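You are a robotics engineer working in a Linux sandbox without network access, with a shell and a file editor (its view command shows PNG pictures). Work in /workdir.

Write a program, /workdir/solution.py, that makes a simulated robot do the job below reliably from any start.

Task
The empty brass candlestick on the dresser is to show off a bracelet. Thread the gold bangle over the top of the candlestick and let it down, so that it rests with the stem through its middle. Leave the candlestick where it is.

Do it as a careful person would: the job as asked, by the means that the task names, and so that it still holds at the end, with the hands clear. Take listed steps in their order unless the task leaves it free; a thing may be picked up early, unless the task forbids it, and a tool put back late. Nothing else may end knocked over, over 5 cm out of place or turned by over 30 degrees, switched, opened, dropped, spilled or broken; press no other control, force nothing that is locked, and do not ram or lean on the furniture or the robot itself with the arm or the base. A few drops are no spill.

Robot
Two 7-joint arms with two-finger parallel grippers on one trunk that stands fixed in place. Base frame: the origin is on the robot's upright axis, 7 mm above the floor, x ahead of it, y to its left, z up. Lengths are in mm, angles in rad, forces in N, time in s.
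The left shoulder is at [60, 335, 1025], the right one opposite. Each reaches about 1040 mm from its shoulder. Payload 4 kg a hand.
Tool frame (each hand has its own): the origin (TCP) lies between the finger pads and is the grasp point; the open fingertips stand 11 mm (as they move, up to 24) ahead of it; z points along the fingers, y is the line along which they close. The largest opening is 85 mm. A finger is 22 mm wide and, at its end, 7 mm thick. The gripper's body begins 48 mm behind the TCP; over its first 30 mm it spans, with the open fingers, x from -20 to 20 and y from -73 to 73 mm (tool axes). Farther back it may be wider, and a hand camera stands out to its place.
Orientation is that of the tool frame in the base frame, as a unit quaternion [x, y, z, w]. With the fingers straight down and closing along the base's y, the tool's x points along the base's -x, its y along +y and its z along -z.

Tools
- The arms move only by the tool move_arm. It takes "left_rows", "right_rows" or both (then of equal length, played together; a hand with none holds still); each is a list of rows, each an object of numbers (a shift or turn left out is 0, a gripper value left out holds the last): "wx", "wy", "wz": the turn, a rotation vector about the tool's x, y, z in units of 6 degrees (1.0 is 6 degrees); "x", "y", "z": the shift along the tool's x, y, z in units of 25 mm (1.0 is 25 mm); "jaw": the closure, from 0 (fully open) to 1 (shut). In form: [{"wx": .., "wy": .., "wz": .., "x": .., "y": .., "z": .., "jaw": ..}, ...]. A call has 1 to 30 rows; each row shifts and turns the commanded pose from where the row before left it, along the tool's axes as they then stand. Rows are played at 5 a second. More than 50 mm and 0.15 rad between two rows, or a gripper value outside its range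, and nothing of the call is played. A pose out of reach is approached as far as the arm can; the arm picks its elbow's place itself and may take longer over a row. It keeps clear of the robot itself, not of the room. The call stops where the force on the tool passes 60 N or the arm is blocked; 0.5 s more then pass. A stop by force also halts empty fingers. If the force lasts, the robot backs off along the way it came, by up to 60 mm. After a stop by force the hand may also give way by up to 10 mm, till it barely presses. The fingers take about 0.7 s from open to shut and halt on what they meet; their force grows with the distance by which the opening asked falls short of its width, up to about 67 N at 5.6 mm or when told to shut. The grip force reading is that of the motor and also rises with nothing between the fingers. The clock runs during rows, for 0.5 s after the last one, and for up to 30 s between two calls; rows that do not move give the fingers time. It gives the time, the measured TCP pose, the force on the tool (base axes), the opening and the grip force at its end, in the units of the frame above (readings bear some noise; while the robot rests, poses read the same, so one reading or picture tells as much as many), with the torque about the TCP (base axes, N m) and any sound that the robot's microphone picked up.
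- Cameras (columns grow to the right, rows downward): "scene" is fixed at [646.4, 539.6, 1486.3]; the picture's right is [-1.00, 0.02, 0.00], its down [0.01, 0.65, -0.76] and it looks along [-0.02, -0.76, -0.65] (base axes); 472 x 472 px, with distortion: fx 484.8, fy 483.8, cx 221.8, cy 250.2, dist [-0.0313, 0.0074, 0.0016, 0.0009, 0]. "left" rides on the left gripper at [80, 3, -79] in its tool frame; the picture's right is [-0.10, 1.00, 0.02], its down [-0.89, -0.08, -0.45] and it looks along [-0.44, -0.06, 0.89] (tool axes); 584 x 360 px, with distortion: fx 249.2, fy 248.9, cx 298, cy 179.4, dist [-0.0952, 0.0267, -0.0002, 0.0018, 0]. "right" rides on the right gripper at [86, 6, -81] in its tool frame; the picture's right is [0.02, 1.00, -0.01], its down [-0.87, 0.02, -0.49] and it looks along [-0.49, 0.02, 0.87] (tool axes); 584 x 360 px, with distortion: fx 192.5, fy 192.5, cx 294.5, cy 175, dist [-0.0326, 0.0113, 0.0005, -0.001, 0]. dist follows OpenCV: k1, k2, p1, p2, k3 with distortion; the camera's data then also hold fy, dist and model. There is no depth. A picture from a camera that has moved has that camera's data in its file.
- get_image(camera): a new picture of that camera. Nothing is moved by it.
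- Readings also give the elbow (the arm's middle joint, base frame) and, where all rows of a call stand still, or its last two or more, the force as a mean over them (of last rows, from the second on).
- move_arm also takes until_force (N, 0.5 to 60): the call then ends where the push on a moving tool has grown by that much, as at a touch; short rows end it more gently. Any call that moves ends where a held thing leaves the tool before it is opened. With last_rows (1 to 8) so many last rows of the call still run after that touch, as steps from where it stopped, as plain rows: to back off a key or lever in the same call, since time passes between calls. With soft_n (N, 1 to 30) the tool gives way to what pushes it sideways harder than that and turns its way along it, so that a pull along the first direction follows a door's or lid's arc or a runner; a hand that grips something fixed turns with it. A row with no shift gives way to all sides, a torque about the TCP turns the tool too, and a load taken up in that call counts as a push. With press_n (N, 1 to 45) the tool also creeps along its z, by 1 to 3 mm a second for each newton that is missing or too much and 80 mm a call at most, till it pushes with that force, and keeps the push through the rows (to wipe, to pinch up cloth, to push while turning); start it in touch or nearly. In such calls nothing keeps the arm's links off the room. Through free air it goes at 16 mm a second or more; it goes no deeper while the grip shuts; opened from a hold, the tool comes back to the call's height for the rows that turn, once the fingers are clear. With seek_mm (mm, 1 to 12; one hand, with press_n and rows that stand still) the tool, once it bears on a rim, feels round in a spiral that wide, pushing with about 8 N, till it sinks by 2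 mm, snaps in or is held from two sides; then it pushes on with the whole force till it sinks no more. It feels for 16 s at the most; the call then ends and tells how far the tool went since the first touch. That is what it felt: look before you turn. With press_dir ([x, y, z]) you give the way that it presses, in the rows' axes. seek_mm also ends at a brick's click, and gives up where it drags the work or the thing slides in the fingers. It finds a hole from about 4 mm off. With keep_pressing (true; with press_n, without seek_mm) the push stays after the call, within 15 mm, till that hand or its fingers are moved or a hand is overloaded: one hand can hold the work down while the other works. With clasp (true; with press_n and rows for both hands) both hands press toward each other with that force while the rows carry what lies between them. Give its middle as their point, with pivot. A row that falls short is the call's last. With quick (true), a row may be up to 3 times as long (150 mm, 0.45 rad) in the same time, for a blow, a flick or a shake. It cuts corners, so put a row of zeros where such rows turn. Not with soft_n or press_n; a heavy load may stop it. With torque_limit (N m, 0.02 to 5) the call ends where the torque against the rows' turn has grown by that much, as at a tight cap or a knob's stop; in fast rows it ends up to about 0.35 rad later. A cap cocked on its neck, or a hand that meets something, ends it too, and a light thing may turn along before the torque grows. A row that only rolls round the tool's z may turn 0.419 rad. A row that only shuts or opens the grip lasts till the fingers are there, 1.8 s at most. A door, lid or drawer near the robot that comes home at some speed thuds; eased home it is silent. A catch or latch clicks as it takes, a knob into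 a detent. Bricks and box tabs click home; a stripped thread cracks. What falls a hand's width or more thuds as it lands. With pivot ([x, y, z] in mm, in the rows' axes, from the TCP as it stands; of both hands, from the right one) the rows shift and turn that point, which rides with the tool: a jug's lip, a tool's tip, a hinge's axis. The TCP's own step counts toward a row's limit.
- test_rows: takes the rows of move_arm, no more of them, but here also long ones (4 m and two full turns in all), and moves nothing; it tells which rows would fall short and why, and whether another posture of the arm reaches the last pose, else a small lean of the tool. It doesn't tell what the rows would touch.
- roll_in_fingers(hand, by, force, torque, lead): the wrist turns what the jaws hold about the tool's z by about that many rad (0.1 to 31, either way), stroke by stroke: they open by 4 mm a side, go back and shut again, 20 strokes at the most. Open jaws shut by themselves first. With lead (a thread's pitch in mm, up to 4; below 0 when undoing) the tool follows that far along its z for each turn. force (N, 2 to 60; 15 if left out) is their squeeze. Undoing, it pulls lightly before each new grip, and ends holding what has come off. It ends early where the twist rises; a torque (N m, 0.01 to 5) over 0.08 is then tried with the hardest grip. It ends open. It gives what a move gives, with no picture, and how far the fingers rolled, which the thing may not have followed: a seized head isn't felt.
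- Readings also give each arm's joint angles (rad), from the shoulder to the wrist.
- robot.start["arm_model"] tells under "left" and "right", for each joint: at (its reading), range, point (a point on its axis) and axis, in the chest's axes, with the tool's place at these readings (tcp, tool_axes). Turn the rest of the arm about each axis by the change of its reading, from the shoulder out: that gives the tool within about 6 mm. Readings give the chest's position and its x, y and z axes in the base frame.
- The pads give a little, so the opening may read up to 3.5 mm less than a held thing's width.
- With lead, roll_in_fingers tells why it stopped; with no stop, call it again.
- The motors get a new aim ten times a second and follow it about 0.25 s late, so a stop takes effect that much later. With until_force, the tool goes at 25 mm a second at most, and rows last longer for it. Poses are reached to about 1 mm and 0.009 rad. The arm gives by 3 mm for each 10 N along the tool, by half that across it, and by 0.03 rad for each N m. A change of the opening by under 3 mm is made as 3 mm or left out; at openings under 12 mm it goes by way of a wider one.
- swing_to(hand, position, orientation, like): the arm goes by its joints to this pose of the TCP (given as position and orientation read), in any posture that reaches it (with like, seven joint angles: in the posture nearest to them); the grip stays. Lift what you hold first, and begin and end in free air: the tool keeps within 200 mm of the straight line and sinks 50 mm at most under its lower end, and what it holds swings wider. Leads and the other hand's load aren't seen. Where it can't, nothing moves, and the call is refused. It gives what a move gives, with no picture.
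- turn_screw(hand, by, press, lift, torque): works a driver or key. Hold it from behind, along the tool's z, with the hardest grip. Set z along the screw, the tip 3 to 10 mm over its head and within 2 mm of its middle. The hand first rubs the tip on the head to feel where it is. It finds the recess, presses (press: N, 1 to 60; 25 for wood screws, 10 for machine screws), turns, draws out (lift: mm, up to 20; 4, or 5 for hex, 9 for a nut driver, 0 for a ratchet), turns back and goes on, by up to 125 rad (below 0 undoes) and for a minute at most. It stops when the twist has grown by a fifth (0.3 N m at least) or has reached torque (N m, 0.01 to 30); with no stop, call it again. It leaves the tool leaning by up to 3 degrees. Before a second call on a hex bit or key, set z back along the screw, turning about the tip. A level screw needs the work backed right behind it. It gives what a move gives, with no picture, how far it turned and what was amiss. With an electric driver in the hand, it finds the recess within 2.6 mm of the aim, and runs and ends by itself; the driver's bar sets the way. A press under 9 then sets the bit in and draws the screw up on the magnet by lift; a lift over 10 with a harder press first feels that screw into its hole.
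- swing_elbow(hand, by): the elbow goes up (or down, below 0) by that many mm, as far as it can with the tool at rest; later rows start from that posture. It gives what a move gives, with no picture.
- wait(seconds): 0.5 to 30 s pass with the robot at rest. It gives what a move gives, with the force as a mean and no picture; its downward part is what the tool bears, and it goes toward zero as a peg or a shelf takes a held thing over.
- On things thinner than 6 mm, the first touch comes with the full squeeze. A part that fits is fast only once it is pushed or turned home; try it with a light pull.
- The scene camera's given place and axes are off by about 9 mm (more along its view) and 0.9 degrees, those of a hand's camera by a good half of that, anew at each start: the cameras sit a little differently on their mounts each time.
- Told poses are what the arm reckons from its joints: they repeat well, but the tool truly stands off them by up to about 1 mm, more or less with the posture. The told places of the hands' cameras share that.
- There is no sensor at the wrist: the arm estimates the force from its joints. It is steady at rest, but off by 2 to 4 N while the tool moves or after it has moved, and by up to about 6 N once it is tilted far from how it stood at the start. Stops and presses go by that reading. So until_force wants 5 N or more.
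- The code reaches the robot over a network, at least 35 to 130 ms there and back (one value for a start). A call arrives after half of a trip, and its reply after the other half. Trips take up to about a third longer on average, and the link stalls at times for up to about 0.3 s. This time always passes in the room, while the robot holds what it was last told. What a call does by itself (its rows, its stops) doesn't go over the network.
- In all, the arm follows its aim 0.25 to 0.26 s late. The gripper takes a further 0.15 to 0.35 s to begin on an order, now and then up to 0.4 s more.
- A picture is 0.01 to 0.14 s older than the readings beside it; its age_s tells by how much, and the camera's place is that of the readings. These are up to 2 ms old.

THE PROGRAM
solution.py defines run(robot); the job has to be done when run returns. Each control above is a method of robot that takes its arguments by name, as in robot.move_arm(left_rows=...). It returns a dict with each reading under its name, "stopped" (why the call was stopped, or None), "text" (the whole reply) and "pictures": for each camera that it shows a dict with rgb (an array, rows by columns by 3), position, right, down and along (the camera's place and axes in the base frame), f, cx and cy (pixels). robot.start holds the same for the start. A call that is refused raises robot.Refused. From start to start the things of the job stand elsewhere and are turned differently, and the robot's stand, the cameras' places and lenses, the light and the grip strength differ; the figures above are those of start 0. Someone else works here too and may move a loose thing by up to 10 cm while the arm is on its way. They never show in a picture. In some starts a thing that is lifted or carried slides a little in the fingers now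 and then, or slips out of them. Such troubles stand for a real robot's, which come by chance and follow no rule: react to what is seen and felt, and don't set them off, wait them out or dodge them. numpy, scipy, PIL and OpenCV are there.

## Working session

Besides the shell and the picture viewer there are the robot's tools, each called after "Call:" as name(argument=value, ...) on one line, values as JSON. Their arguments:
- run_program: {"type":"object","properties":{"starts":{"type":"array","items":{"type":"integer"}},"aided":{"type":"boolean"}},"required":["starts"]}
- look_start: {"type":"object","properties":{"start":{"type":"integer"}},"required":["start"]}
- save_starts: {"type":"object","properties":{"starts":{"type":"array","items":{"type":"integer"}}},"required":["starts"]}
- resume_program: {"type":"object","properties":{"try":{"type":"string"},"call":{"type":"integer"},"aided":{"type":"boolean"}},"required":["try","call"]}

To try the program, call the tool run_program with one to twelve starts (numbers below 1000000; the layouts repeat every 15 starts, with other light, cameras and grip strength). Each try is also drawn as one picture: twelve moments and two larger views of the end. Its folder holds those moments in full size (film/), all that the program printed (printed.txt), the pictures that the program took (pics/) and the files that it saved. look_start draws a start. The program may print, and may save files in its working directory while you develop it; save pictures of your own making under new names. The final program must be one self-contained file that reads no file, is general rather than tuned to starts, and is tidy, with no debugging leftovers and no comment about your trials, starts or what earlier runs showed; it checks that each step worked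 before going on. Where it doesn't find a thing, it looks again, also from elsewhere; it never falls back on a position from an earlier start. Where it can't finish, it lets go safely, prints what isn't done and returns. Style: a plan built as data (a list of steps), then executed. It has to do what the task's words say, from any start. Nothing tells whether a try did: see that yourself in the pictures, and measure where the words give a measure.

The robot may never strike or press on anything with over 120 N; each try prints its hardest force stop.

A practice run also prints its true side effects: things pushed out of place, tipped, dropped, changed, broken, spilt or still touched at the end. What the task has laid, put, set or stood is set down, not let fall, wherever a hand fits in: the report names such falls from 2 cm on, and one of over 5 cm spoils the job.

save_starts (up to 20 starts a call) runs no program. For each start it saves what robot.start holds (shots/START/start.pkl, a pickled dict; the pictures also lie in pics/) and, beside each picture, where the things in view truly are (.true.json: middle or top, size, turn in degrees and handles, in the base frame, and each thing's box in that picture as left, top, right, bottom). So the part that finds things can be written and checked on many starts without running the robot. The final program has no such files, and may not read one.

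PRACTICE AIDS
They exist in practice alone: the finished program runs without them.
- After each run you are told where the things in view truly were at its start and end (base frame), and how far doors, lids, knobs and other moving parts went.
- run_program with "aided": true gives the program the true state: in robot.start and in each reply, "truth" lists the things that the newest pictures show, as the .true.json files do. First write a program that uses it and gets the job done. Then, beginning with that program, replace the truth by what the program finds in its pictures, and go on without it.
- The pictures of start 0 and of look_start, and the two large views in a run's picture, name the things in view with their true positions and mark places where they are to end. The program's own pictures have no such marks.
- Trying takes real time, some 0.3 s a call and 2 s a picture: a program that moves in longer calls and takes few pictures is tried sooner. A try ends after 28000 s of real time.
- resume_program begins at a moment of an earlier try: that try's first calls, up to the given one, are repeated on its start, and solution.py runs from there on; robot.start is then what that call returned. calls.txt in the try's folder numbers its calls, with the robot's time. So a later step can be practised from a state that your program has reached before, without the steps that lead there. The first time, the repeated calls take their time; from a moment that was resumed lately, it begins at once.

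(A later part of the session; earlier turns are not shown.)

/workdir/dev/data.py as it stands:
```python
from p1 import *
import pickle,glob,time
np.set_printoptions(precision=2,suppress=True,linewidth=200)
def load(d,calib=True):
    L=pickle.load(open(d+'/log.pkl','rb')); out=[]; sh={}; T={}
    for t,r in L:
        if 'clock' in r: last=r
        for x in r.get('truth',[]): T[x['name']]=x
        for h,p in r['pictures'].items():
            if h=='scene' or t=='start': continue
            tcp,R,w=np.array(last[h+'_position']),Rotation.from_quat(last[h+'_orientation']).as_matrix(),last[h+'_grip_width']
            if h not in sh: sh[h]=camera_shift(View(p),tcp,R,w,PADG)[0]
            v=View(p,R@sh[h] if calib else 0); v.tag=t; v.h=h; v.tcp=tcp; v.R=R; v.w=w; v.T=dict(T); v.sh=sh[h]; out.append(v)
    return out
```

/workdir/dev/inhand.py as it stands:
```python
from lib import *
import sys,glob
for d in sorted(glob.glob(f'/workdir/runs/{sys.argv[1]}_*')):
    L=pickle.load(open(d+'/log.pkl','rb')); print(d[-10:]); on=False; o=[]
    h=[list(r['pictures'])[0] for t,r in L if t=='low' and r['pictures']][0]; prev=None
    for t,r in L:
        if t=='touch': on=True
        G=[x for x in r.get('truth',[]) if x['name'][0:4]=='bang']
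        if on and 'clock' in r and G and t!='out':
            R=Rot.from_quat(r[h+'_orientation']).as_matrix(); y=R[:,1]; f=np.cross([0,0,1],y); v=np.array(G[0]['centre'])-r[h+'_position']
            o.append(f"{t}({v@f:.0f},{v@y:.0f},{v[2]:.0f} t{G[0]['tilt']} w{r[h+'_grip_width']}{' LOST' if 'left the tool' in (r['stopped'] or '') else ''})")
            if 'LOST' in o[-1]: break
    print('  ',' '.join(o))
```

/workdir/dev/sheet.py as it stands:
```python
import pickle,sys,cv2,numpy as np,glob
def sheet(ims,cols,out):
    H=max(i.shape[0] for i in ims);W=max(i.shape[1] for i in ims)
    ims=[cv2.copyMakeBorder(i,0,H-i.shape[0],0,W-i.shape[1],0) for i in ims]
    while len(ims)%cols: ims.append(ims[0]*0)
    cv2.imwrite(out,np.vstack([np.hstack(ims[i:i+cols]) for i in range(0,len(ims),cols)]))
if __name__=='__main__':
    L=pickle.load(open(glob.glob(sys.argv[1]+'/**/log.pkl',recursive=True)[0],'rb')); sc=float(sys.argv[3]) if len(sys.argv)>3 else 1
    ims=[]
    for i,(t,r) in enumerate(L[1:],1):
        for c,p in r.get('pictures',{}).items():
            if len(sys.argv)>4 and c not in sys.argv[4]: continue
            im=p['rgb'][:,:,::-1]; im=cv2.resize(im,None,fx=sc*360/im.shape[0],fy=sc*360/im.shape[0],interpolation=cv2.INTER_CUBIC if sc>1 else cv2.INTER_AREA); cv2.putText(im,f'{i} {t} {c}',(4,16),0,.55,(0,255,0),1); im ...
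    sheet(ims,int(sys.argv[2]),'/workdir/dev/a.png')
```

View /workdir/dev/a.png

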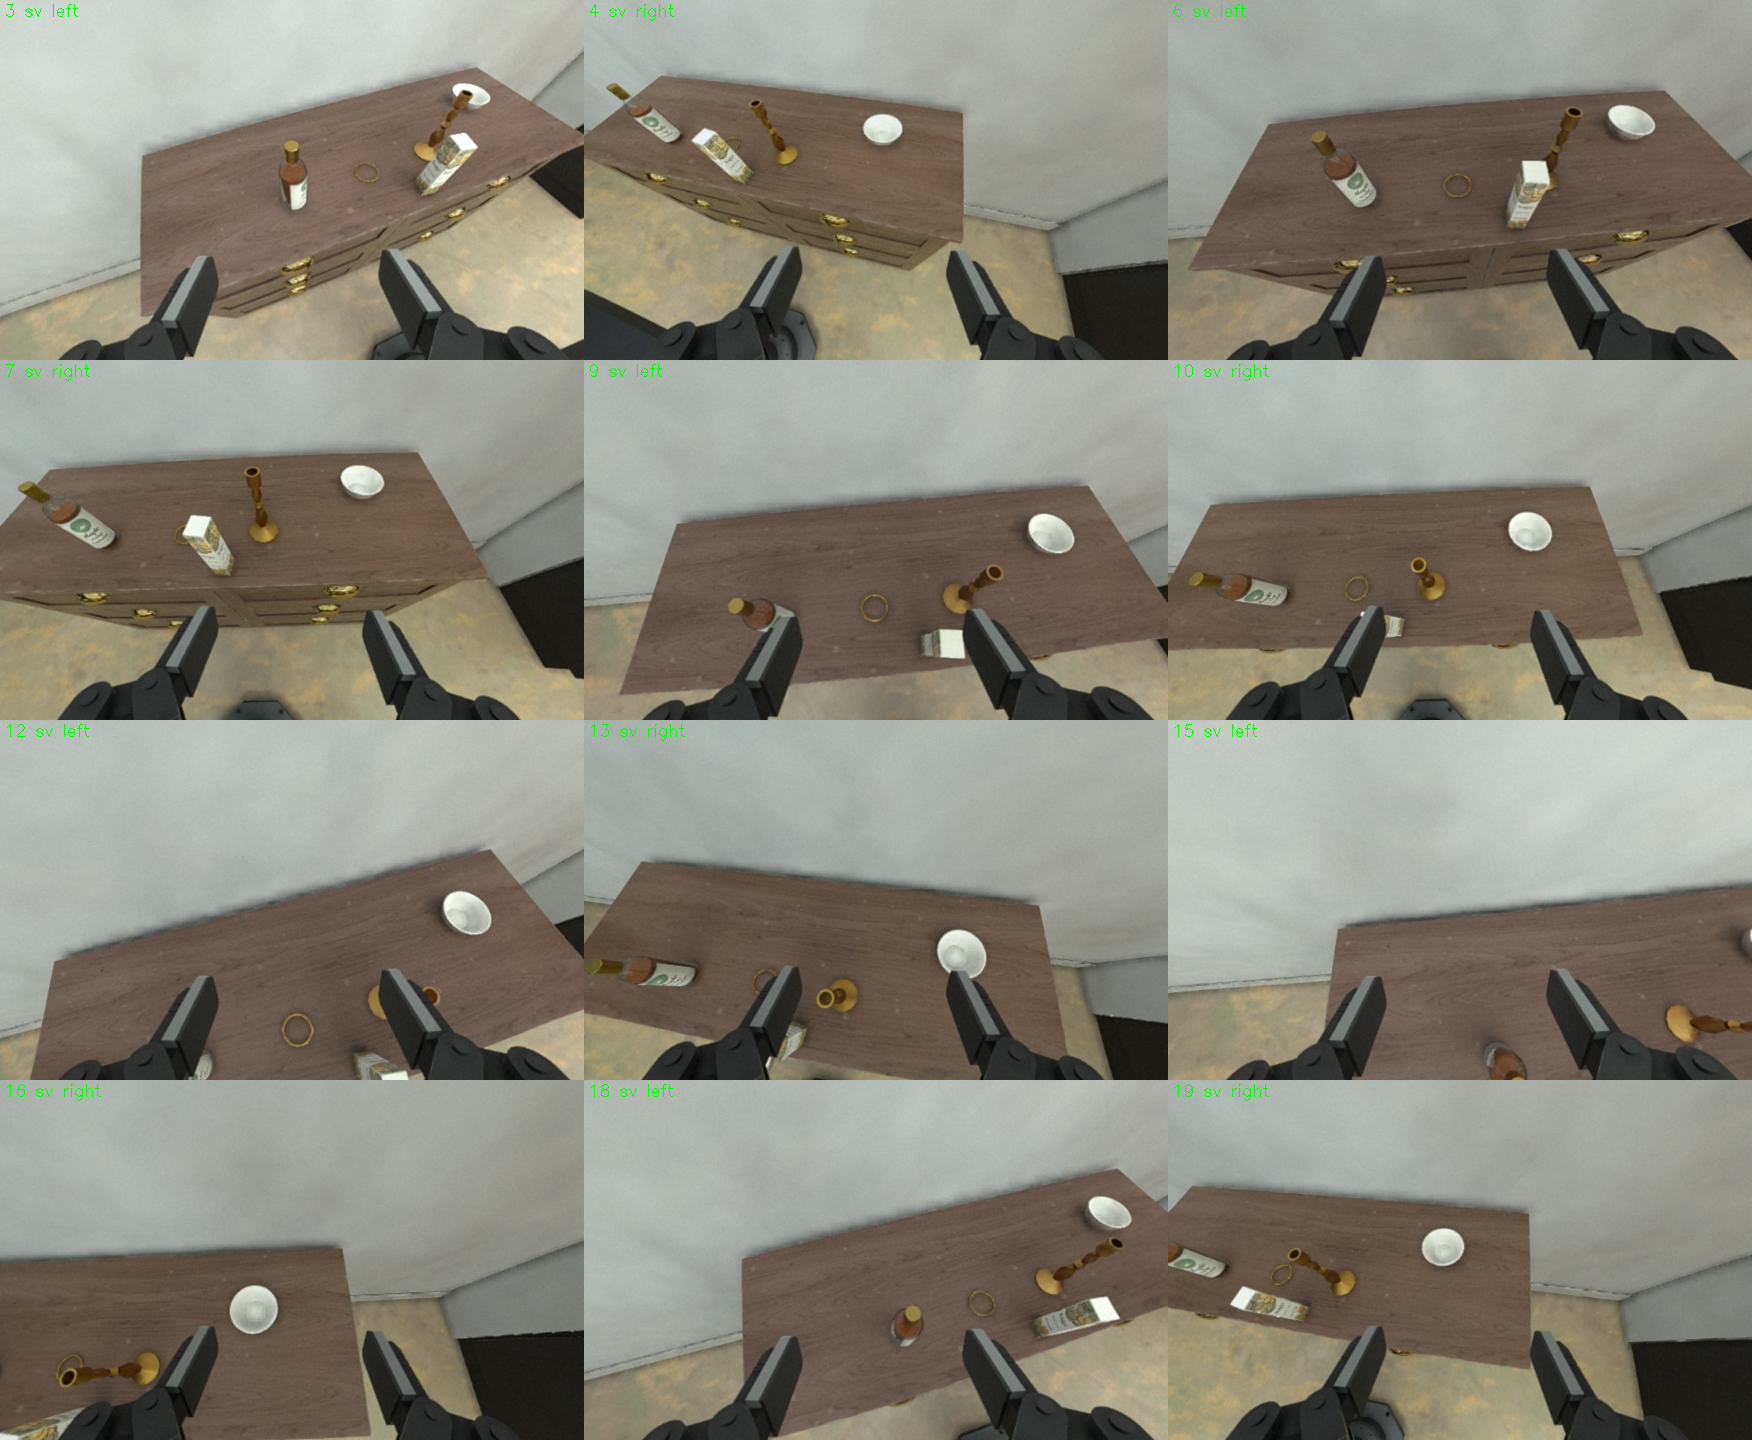

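```bash
cd /workdir/dev && python - <<'EOF'
from lib import *
for d in ['005_start5','005_start0','008_start1','008_start12']:
    L=pickle.load(open(f'/workdir/runs/{d}/log.pkl','rb')); print(d)
    for t,r in L:
        if 'clock' in r and t in('a','sv','back','high','highA','lowA','low','park','over','set'): print(t,r['left_position'],r['left_joint angles'],r['left_elbow'],'|',r['right_position'],r['right_joint angles'],r['right_elbow'])
EOF
```

```text
005_start5
a [499.9, 420.4, 1300.7] [0.136, -0.199, 0.531, 1.543, -0.405, 1.051, 0.668] [-18.3, 346.9, 1438.0] | [350.7, -135.9, 1252.0] [0.541, 0.145, -0.056, 1.035, 0.009, 1.965, 2.548] [114.1, -304.0, 1441.1]
a [500.2, 420.2, 1300.5] [0.136, -0.197, 0.531, 1.543, -0.405, 1.051, 0.67] [-18.3, 346.9, 1438.0] | [500.2, -420.1, 1300.1] [0.122, -0.199, 0.518, 1.55, -0.408, 1.044, 0.674] [-19.1, -345.9, 1437.9]
sv [501.1, 129.6, 1298.8] [0.012, -0.054, -0.698, 1.447, 0.576, 1.086, -0.829] [33.0, 337.0, 1445.3] | [500.7, -129.5, 1300.1] [0.009, -0.051, -0.7, 1.433, 0.567, 1.098, -0.813] [34.1, -336.9, 1444.9]
sv [740.4, 130.4, 1328.0] [0.182, 0.567, -0.623, 0.56, 0.714, 1.309, -0.41] [280.1, 295.8, 1382.1] | [739.8, -129.9, 1327.8] [0.18, 0.564, -0.621, 0.567, 0.714, 1.306, -0.417] [279.0, -297.0, 1382.0]
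sv [740.7, 449.4, 1328.9] [-0.564, 0.524, -0.792, 0.684, 0.377, 1.197, 0.037] [229.8, 446.0, 1391.9] | [739.9, -451.5, 1328.6] [-0.572, 0.518, -0.792, 0.695, 0.37, 1.187, 0.037] [228.0, -447.0, 1392.0]
back [479.5, 450.6, 1300.5] [-1.501, -0.271, -0.588, 1.569, -0.838, 1.239, 0.932] [44.9, 215.0, 1428.9] | [480.1, -449.9, 1301.3] [-1.499, -0.269, -0.593, 1.56, -0.826, 1.241, 0.923] [45.0, -215.8, 1430.0]
high [479.6, 450.4, 1300.5] [-1.499, -0.269, -0.59, 1.567, -0.833, 1.241, 0.929] [44.9, 215.8, 1430.2] | [653.5, 126.3, 1176.6] [-1.705, -0.941, -1.503, 1.288, -1.33, 0.796, 0.403] [95.1, 12.1, 1267.8]
low [479.6, 450.4, 1300.5] [-1.499, -0.269, -0.588, 1.567, -0.833, 1.241, 0.929] [44.9, 215.8, 1430.2] | [686.9, 139.7, 910.8] [-1.77, -1.309, -1.772, 1.508, -2.086, 0.534, 0.949] [128.2, 72.9, 1128.0]
over [479.6, 450.3, 1300.5] [-1.499, -0.269, -0.588, 1.567, -0.833, 1.241, 0.929] [44.9, 215.0, 1429.1] | [724.2, -65.3, 1102.2] [-2.026, -0.792, -1.761, 1.63, -1.772, 0.747, 1.241] [181.8, -52.0, 1316.2]
set [479.6, 450.4, 1300.5] [-1.497, -0.269, -0.588, 1.567, -0.833, 1.241, 0.929] [45.0, 215.9, 1429.9] | [724.8, -66.2, 886.9] [-2.094, -1.208, -1.904, 1.836, -2.487, 0.909, 1.693] [246.0, 18.9, 1169.1]
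005_start0
a [499.6, 419.6, 1300.1] [0.138, -0.206, 0.527, 1.555, -0.403, 1.035, 0.665] [-21.2, 348.1, 1437.1] | [424.4, -176.4, 1129.9] [-0.141, 0.264, -0.731, 1.354, 0.175, 1.59, 2.573] [163.1, -352.1, 1432.0]
a [499.8, 419.7, 1299.9] [0.138, -0.204, 0.527, 1.555, -0.403, 1.035, 0.667] [-21.2, 348.1, 1437.1] | [499.9, -420.3, 1300.1] [0.138, -0.204, 0.525, 1.552, -0.398, 1.037, 0.67] [-20.0, -347.0, 1438.0]
sv [499.6, 129.8, 1298.9] [0.024, -0.054, -0.682, 1.438, 0.56, 1.096, -0.806] [33.1, 337.0, 1445.0] | [500.5, -129.5, 1301.1] [0.031, -0.047, -0.682, 1.426, 0.569, 1.108, -0.813] [35.7, -337.9, 1444.9]
sv [739.7, 131.9, 1203.9] [0.052, 0.475, -0.581, 1.138, 0.733, 0.878, -0.66] [248.9, 326.1, 1401.0] | [740.4, -129.7, 1205.6] [0.056, 0.473, -0.578, 1.138, 0.73, 0.871, -0.66] [249.0, -325.9, 1401.2]
sv [740.5, 449.8, 1203.4] [-0.74, 0.485, -0.838, 1.201, 0.38, 0.763, -0.04] [197.0, 465.0, 1399.1] | [741.3, -449.2, 1200.8] [-0.731, 0.487, -0.831, 1.199, 0.384, 0.766, -0.044] [199.0, -464.0, 1399.0]
back [481.2, 450.3, 1299.6] [-1.648, -0.29, -0.67, 1.56, -0.892, 1.293, 0.974] [62.9, 206.1, 1427.1] | [479.0, -452.9, 1297.9] [-1.74, -0.312, -0.695, 1.576, -0.951, 1.332, 1.03] [76.1, -198.2, 1424.0]
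high [481.2, 450.6, 1299.7] [-1.648, -0.288, -0.67, 1.56, -0.892, 1.292, 0.974] [62.9, 206.1, 1427.1] | [690.3, -6.9, 1052.3] [-1.777, -1.08, -1.539, 1.658, -1.744, 0.675, 0.801] [125.0, 39.0, 1217.0]
low [481.2, 450.6, 1299.7] [-1.648, -0.29, -0.67, 1.56, -0.892, 1.292, 0.974] [62.9, 206.1, 1427.1] | [723.2, 2.6, 787.8] [-1.873, -1.632, -1.719, 1.655, -2.525, 0.658, 1.068] [173.1, 73.8, 992.9]
over [481.2, 450.6, 1299.7] [-1.646, -0.29, -0.67, 1.56, -0.892, 1.292, 0.974] [62.9, 206.1, 1427.1] | [841.2, 3.3, 946.8] [-2.147, -1.312, -1.723, 1.239, -1.908, 0.606, 0.74] [272.2, 20.0, 1125.8]
set [481.2, 450.7, 1299.8] [-1.646, -0.288, -0.67, 1.56, -0.89, 1.292, 0.974] [62.9, 206.1, 1427.1] | [841.3, 3.8, 760.8] [-2.149, -1.662, -1.74, 1.215, -2.393, 0.508, 0.939] [278.0, 27.1, 980.2]
008_start1
a [500.2, 420.4, 1299.5] [0.12, -0.202, 0.51, 1.553, -0.4, 1.037, 0.665] [-20.0, 346.0, 1438.1] | [348.6, -140.7, 1210.6] [0.527, 0.096, -0.059, 1.229, 0.007, 1.815, 2.56] [97.0, -315.1, 1444.1]
a [500.1, 419.9, 1299.6] [0.12, -0.202, 0.51, 1.553, -0.4, 1.037, 0.665] [-20.0, 346.0, 1438.1] | [499.8, -420.4, 1300.5] [0.117, -0.197, 0.518, 1.546, -0.417, 1.049, 0.681] [-18.0, -345.1, 1438.0]
highA [695.3, 118.7, 1153.9] [0.265, 0.496, 0.367, 1.171, -0.904, 1.15, 1.222] [256.9, 283.2, 1394.1] | [499.9, -420.0, 1300.4] [0.117, -0.197, 0.518, 1.548, -0.417, 1.049, 0.681] [-18.0, -345.1, 1438.0]
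lowA [731.4, 69.9, 881.6] [0.438, 0.913, 0.424, 1.103, -0.784, 0.965, 1.136] [365.9, 193.1, 1280.2] | [499.9, -420.0, 1300.4] [0.117, -0.197, 0.518, 1.548, -0.417, 1.049, 0.681] [-18.0, -345.1, 1438.0]
high [755.8, 159.6, 860.3] [0.269, 0.951, 0.379, 1.082, -0.785, 0.986, 1.271] [392.9, 243.9, 1266.8] | [640.9, 71.7, 1128.8] [0.59, 0.372, -0.017, 1.686, -0.209, -0.017, 0.216] [190.0, -248.9, 1417.0]
low [755.8, 159.6, 860.2] [0.269, 0.951, 0.379, 1.082, -0.785, 0.986, 1.271] [392.9, 243.9, 1266.8] | [671.1, 97.4, 874.9] [0.473, 0.895, -0.211, 1.775, -0.129, -0.627, 0.253] [354.0, -186.2, 1289.1]
park [501.3, 450.8, 1250.5] [-0.162, -0.175, 0.449, 1.77, -0.738, 0.925, 1.08] [-11.1, 323.9, 1439.9] | [728.8, 136.5, 846.2] [0.499, 1.037, -0.187, 1.501, -0.127, -0.494, 0.265] [380.0, -162.0, 1240.0]
over [501.0, 450.9, 1250.5] [-0.162, -0.176, 0.449, 1.772, -0.738, 0.923, 1.08] [-11.1, 323.9, 1439.9] | [961.0, 33.3, 1046.4] [0.236, 1.251, -0.372, 0.255, -0.157, 0.641, 0.579] [449.1, -242.9, 1159.0]
set [501.2, 450.9, 1250.4] [-0.162, -0.175, 0.449, 1.77, -0.738, 0.925, 1.082] [-11.1, 323.9, 1439.9] | [961.1, 34.5, 853.2] [0.157, 1.449, -0.606, 0.51, -0.192, 0.255, 0.904] [473.1, -270.9, 1079.8]
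008_start12
a [500.1, 420.4, 1299.9] [0.145, -0.202, 0.531, 1.55, -0.394, 1.04, 0.661] [-20.1, 348.0, 1438.0] | [356.7, -120.6, 1202.6] [0.569, 0.138, -0.052, 1.206, 0.009, 1.799, 2.52] [111.8, -302.8, 1441.9]
a [500.0, 420.1, 1300.2] [0.145, -0.202, 0.531, 1.55, -0.393, 1.04, 0.661] [-20.1, 348.0, 1438.0] | [500.1, -420.0, 1300.4] [0.136, -0.204, 0.524, 1.553, -0.4, 1.037, 0.668] [-20.9, -347.0, 1437.1]
highA [499.9, 419.9, 1300.2] [0.145, -0.202, 0.529, 1.55, -0.393, 1.04, 0.661] [-20.1, 348.0, 1438.0] | [678.8, 34.5, 1077.8] [0.436, 0.562, 0.14, 1.283, -0.759, 0.763, 1.035] [266.0, -239.9, 1380.1]
lowA [500.0, 419.9, 1300.2] [0.145, -0.202, 0.529, 1.55, -0.393, 1.04, 0.661] [-20.1, 348.0, 1438.0] | [712.3, 87.2, 806.6] [0.593, 1.086, 0.267, 0.948, -0.611, 0.801, 0.808] [372.0, -126.1, 1220.0]
high [596.8, 169.1, 1054.8] [0.559, 0.284, 0.679, 2.197, -1.983, 0.792, 2.3] [166.9, 271.1, 1426.8] | [713.6, 84.2, 785.6] [0.6, 1.114, 0.284, 0.955, -0.63, 0.773, 0.819] [374.9, -120.9, 1208.9]
low [628.2, 147.2, 800.1] [0.469, 1.073, 0.543, 2.192, -2.569, 1.377, 2.73] [394.0, 167.8, 1222.8] | [713.6, 84.3, 785.7] [0.6, 1.114, 0.283, 0.955, -0.63, 0.773, 0.819] [374.9, -120.9, 1208.9]
park [686.2, 106.3, 772.0] [0.52, 1.145, 0.51, 1.969, -2.637, 1.211, 2.642] [396.9, 144.1, 1195.9] | [502.5, -450.6, 1248.5] [-0.136, -0.178, 0.463, 1.777, -0.726, 0.908, 1.075] [-12.0, -326.1, 1439.0]
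over [644.0, -46.2, 964.0] [1.538, 1.581, 1.897, 1.843, -2.044, 0.929, 0.599] [88.0, -90.1, 1015.1] | [502.5, -450.7, 1248.4] [-0.136, -0.178, 0.463, 1.777, -0.726, 0.908, 1.075] [-12.0, -326.1, 1439.0]
set [644.3, -45.5, 781.9] [1.581, 1.946, 1.689, 1.827, -2.388, 0.754, 0.527] [69.1, -59.0, 864.1] | [502.6, -450.6, 1248.4] [-0.136, -0.178, 0.463, 1.777, -0.726, 0.908, 1.075] [-12.0, -326.1, 1439.0]
```

```bash
cd /workdir/dev && cat > t.py <<'EOF'
from data import *
from sheet import sheet
ims=[]
for s,d in [(15,'009_start15'),(16,'009_start16'),(17,'009_start17'),(21,'009_start21'),(22,'009_start22'),(27,'010_start27')]:
    V=load('/workdir/runs/'+d); v=V[4]
    soft=cv2.GaussianBlur(v.rgb,(0,0),0.7)+12
    warm=np.log(soft[...,0]/soft[...,2]); red=np.log(soft[...,0]/soft[...,1])
    cm=lambda a,lo,hi: cv2.applyColorMap(np.clip((a-lo)/(hi-lo)*255,0,255).astype(np.uint8),cv2.COLORMAP_TURBO)
    c=np.s_[90:330,50:534]
    ims+=[v.rgb[...,::-1].clip(0,255).astype(np.uint8)[c],cm(v.gold,-.2,1)[c],cm(warm,-.2,1.5)[c],cm(red,-.2,.7)[c]]
sheet(ims,4,'a.png')
EOF
python t.py
```

```text
(no output)
```

View /workdir/dev/a.png

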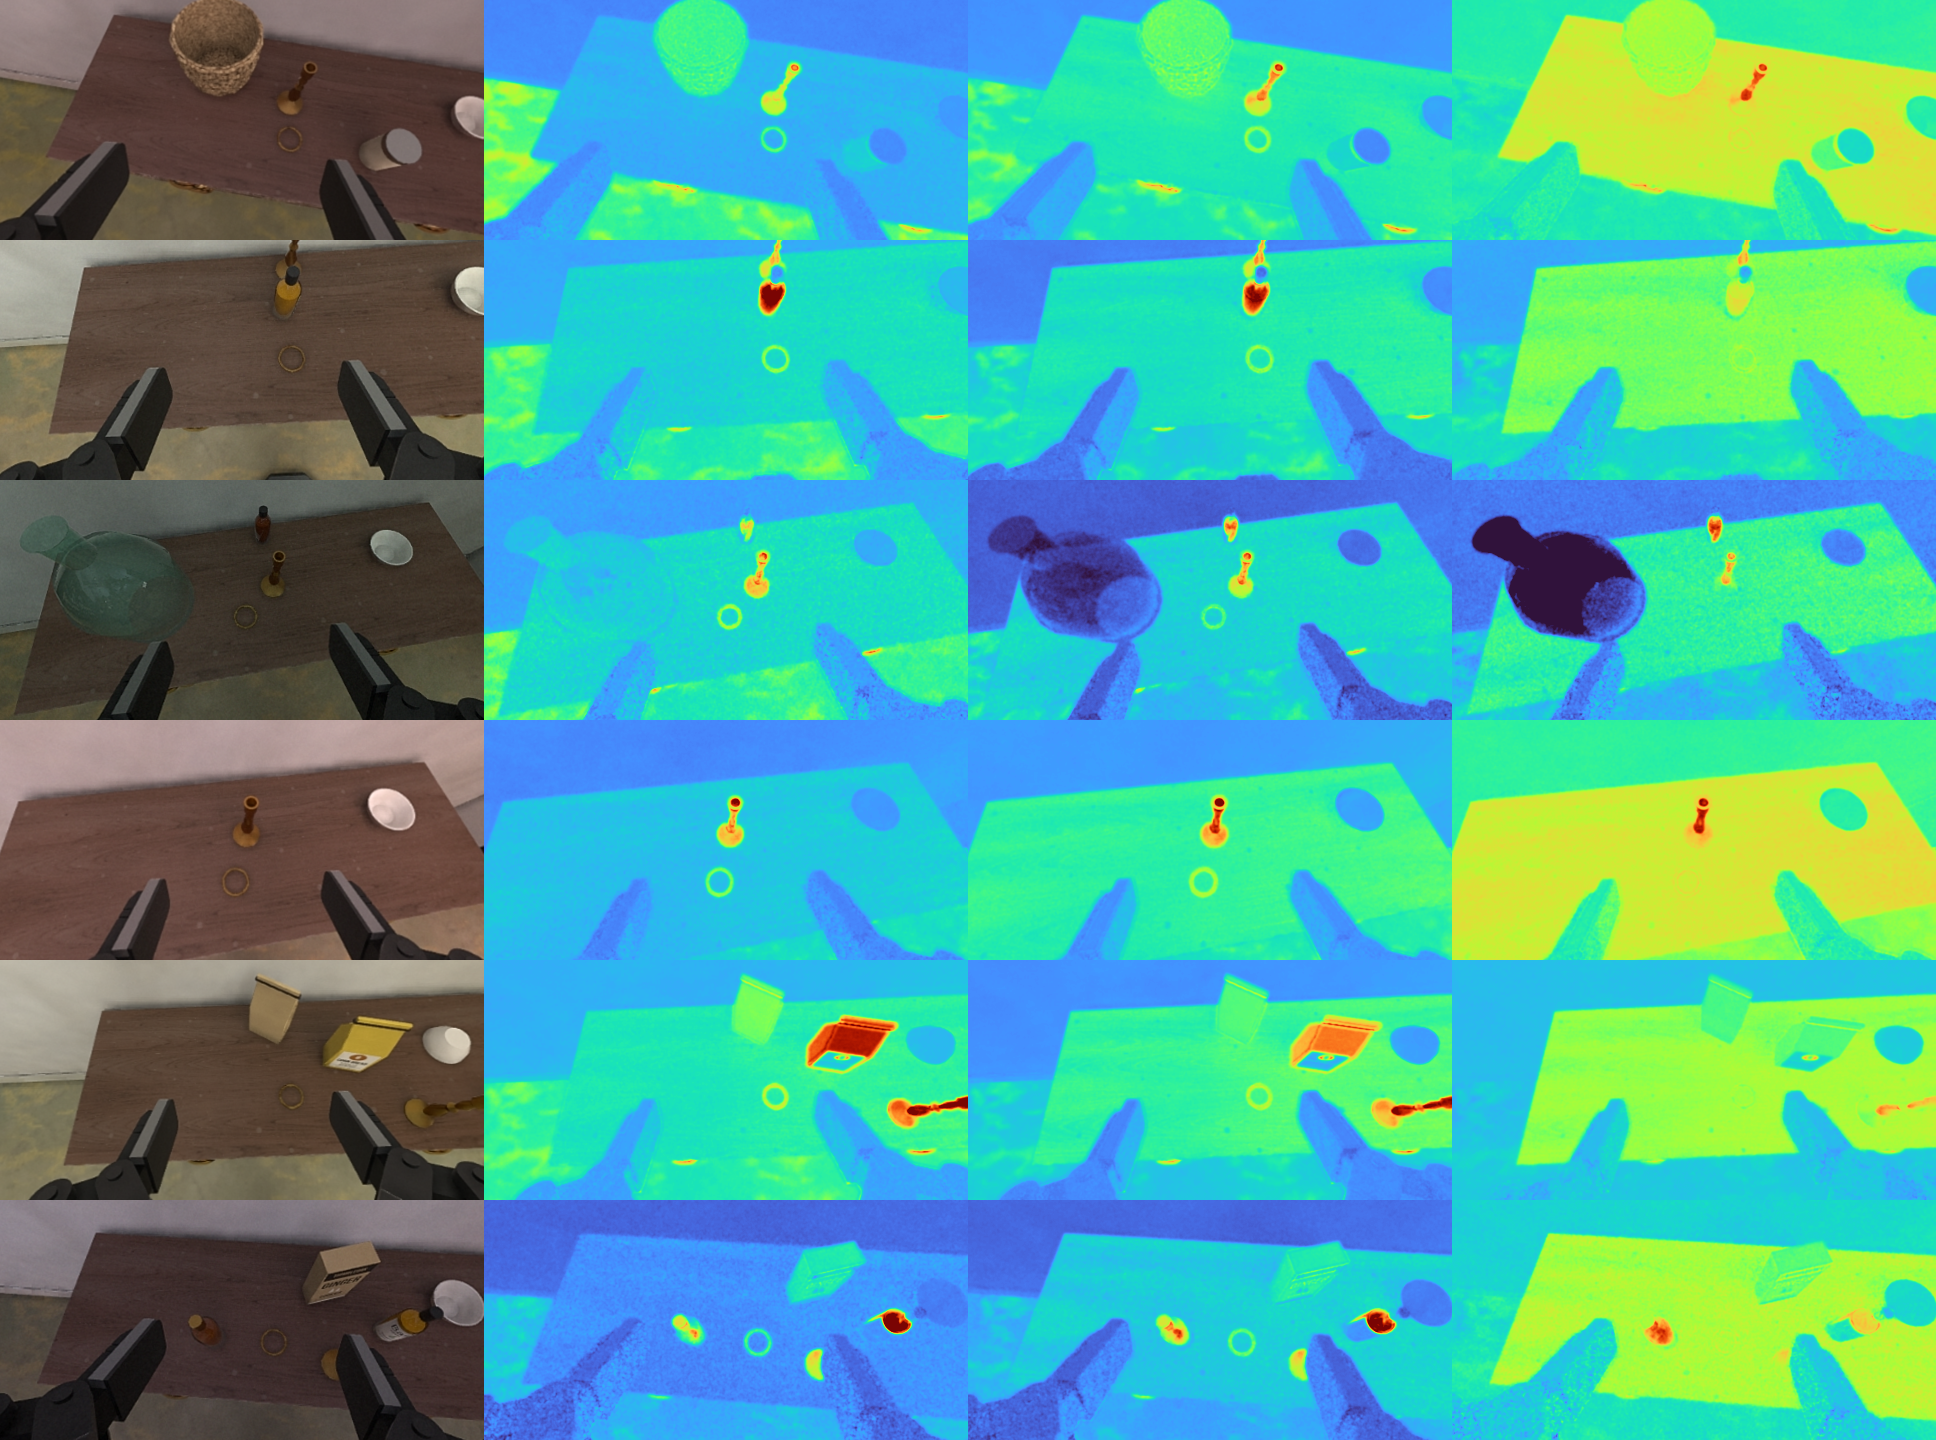

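```bash
cd /workdir/dev && cat > t.py <<'EOF'
from data import *
from lib import frame
P=[]
for d in sorted(glob.glob('/workdir/runs/009_*')+glob.glob('/workdir/runs/010_*')):
    V=load(d)
    for v in V[:2]:
        true=v.R.T@(v.place-v.tcp); P.append(np.r_[true,true-v.sh]); 
P=np.array(P); print(P.mean(0),P.std(0),P.min(0),P.max(0))
t=np.radians(63); print((P[:,0]*np.cos(t)+P[:,2]*np.sin(t)).round(0)); print((P[:,3]*np.cos(t)+P[:,5]*np.sin(t)).round(0))
def tip(w): return 11+np.sqrt(57.5**2-(w/2-5.5)**2)-44
for d in sorted(glob.glob('/workdir/runs/008_*')):
    L=pickle.load(open(d+'/log.pkl','rb')); o=[list(r['pictures'])[0] for t,r in L if t=='lowA' and r['pictures']][0]
    z0=[x for x in L[0][1]['truth'] if x['name'][:4]=='bang'][0]['foot_top_z'][0]
    for t,r in L:
        if t in('touchA','pinch','raise') and 'clock' in r:
            R=Rotation.from_quat(r[o+'_orientation']).as_matrix(); c=r[o+'_position']+R@[-11,0,tip(r[o+'_grip_width'])]
            print(d[-8:],t,round(c[2]-z0,1),r[o+'_ft_force'],r[o+'_grip_width'],(r['stopped'] or '')[:50])
    h='left' if o=='right' else 'right'
    for t,r in L:
        if t in('set',) and 'clock' in r: print('   set',r[h+'_position'][2]-z0,r[h+'_ft_force'],r[h+'_grip_width'],r['stopped'])
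EOF
python t.py; python inhand.py 008
```

```text
[ 80.93   0.2  -77.4   80.32   0.31 -78.6 ] [5.42 4.08 7.46 3.55 3.4  2.23] [ 70.32  -8.07 -94.67  74.57  -4.86 -82.18] [ 93.52   6.15 -64.78  86.49   6.06 -75.06]
[-30. -31. -28. -24. -31. -39. -29. -35. -24. -39. -32. -27. -29. -41. -38. -28. -37. -27. -35. -31. -34. -38. -30. -31. -33. -22. -24. -37. -46. -37.]
[-33. -34. -36. -31. -37. -34. -31. -35. -32. -33. -30. -32. -36. -33. -36. -33. -36. -31. -35. -30. -34. -35. -32. -34. -33. -32. -34. -34. -35. -36.]
8_start1 touchA 0.3 [0.7, -0.3, 1.8] 25.5 stopped in row 10 (left hand): the force on the to
8_start1 pinch 0.3 [1.9, -1.0, 0.6] 5.5 
8_start1 raise 16.6 [2.8, -0.4, 0.2] 5.5 
   set 28.200000000000045 [2.5, 3.6, 2.2] 65.5 stopped in row 10 (right hand): the force on the tool changed by as much as was asked; the commanded pose now lies on the row's line, as far along as the tool got
_start12 touchA -0.5 [1.4, 0.1, 1.7] 26.4 stopped in row 11 (right hand): the force on the t
_start12 pinch -0.5 [2.0, 0.2, 1.6] 5.5 
_start12 raise 16.2 [0.4, 1.0, -1.0] 0.0 
   set 31.899999999999977 [-0.3, -1.3, 0.5] 63.1 stopped in row 7 (left hand): the force on the tool changed by as much as was asked; the commanded pose now lies on the row's line, as far along as the tool got
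8_start3 touchA -0.1 [-0.1, 1.7, 3.4] 25.9 stopped in row 10 (left hand): the force on the to
8_start3 pinch -0.1 [0.7, 1.8, 4.2] 5.5 
8_start3 raise 15.3 [1.0, 0.7, 0.0] 5.5 
8_start4 touchA -0.4 [1.2, 0.8, 3.8] 25.5 stopped in row 9 (left hand): the force on the too
8_start4 pinch -0.5 [1.2, 1.0, 3.4] 6.0 
8_start4 raise 16.1 [0.3, 2.7, -0.1] 6.0 
   set 27.0 [1.7, 0.5, -1.4] 69.9 stopped in row 10 (right hand): the force on the tool changed by as much as was asked; the commanded pose now lies on the row's line, as far along as the tool got
8_start6 touchA 0.1 [2.5, -1.7, 1.2] 26.4 stopped in row 10 (left hand): the force on the to
8_start6 pinch 0.1 [2.5, -1.9, 1.2] 5.9 
8_start6 raise 16.8 [2.1, -1.5, 0.0] 5.9 
   set 28.899999999999977 [0.2, 0.7, 0.8] 69.1 stopped in row 7 (right hand): the force on the tool changed by as much as was asked; the commanded pose now lies on the row's line, as far along as the tool got
8_start9 touchA 0.1 [-0.6, 0.0, 0.6] 25.8 stopped in row 9 (left hand): the force on the too
8_start9 pinch 0.1 [-0.2, 0.0, 2.0] 6.8 
8_start9 raise 16.5 [-0.7, 1.0, -1.6] 6.8 
   set 27.5 [0.1, -1.9, 1.6] 69.7 stopped in row 8 (right hand): the force on the tool changed by as much as was asked; the commanded pose now lies on the row's line, as far along as the tool got
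008_start1
   touch(5,3,-18 t90 w85.2) raise(5,2,-2 t89 w85.2) grip(6,0,-1 t89 w65.5) free(5,-0,-1 t89 w65.5) awayA(5,-0,-1 t89 w65.5) awayA(5,-0,-1 t89 w65.5) park(5,-0,-1 t89 w65.5) lift(6,-0,-2 t90 w65.5) lift(3,-1,-2 t91 w65.5) lift(2,0,-2 t91 w65.5) over1(-0,-0,-2 t92 w65.5) over2(0,-0,-2 t91 w65.5) over(-0,0,-2 t92 w65.5) in(0,-0,-3 t92 w65.5) down(-0,-0,-2 t92 w65.5) down(-1,0,-2 t92 w65.5) set(0,-0,-2 t92 w65.5) open(-1,-0,-15 t90 w85.2)
08_start12
   touch(6,-3,-19 t90 w85.2) raise(7,-3,-19 t90 w85.2) grip(7,-3,-19 t90 w85.2 LOST)
008_start3
   touch(7,3,-18 t88 w85.2) raise(7,4,-2 t89 w85.2) grip(8,-0,-4 t89 w61.2) free(8,-0,-3 t89 w61.2) awayA(8,-0,-3 t89 w61.2) awayA(8,-0,-3 t89 w61.2) park(8,-1,-3 t89 w61.2) lift(8,-0,-3 t89 w61.2) lift(3,1,-146 t90 w49.9 LOST)
008_start4
   touch(4,1,-18 t90 w85.1) raise(5,0,-2 t90 w85.1) grip(5,0,-2 t90 w69.9) free(4,0,-2 t90 w69.9) awayA(4,0,-2 t90 w69.9) awayA(5,0,-2 t90 w69.9) park(4,0,-2 t90 w69.9) lift(5,0,-1 t90 w69.9) lift(5,1,-2 t90 w69.9) lift(5,0,-2 t90 w69.9) over1(6,1,-2 t91 w69.9) over2(5,-0,-2 t90 w69.9) over(5,1,-2 t90 w69.9) in(6,1,-2 t90 w69.9) down(5,0,-2 t90 w69.9) down(5,1,-2 t90 w69.9) set(5,0,-2 t90 w69.9) open(3,1,-14 t90 w84.9)
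008_start6
   touch(4,0,-18 t90 w85.2) raise(4,1,-1 t90 w85.2) grip(4,1,-1 t90 w69.1) free(5,1,-2 t90 w69.1) awayA(5,1,-2 t90 w69.1) awayA(5,1,-2 t90 w69.1) park(5,1,-1 t90 w69.1) lift(5,1,-2 t90 w69.1) lift(5,2,-1 t90 w69.1) lift(5,1,-1 t90 w69.1) over1(5,2,-1 t90 w69.1) over2(5,1,-1 t90 w69.1) over(5,1,-2 t90 w69.1) in(5,2,-2 t90 w69.1) down(5,1,-1 t90 w69.1) down(5,2,-2 t90 w69.1) set(0,1,-2 t92 w69.1) open(-1,2,-15 t90 w84.9)
008_start9
   touch(5,5,-16 t88 w85.3) raise(5,4,-0 t88 w85.3) grip(7,-0,-0 t89 w70.4) free(7,-1,-0 t89 w70.4) awayA(7,-1,-0 t89 w70.4) awayA(7,-0,-0 t89 w70.4) park(6,0,-0 t89 w70.4) lift(7,-0,-0 t89 w70.4) lift(7,-1,-1 t89 w70.4) lift(7,0,-1 t89 w70.4) over1(5,0,0 t89 w69.7) over2(5,0,-1 t89 w69.7) over(5,-0,-0 t89 w69.7) in(5,-1,-0 t89 w69.7) down(5,-0,-1 t89 w69.7) down(5,-0,-1 t89 w69.7) set(5,-0,-0 t90 w69.7) open(4,-0,-14 t90 w85.3)
```

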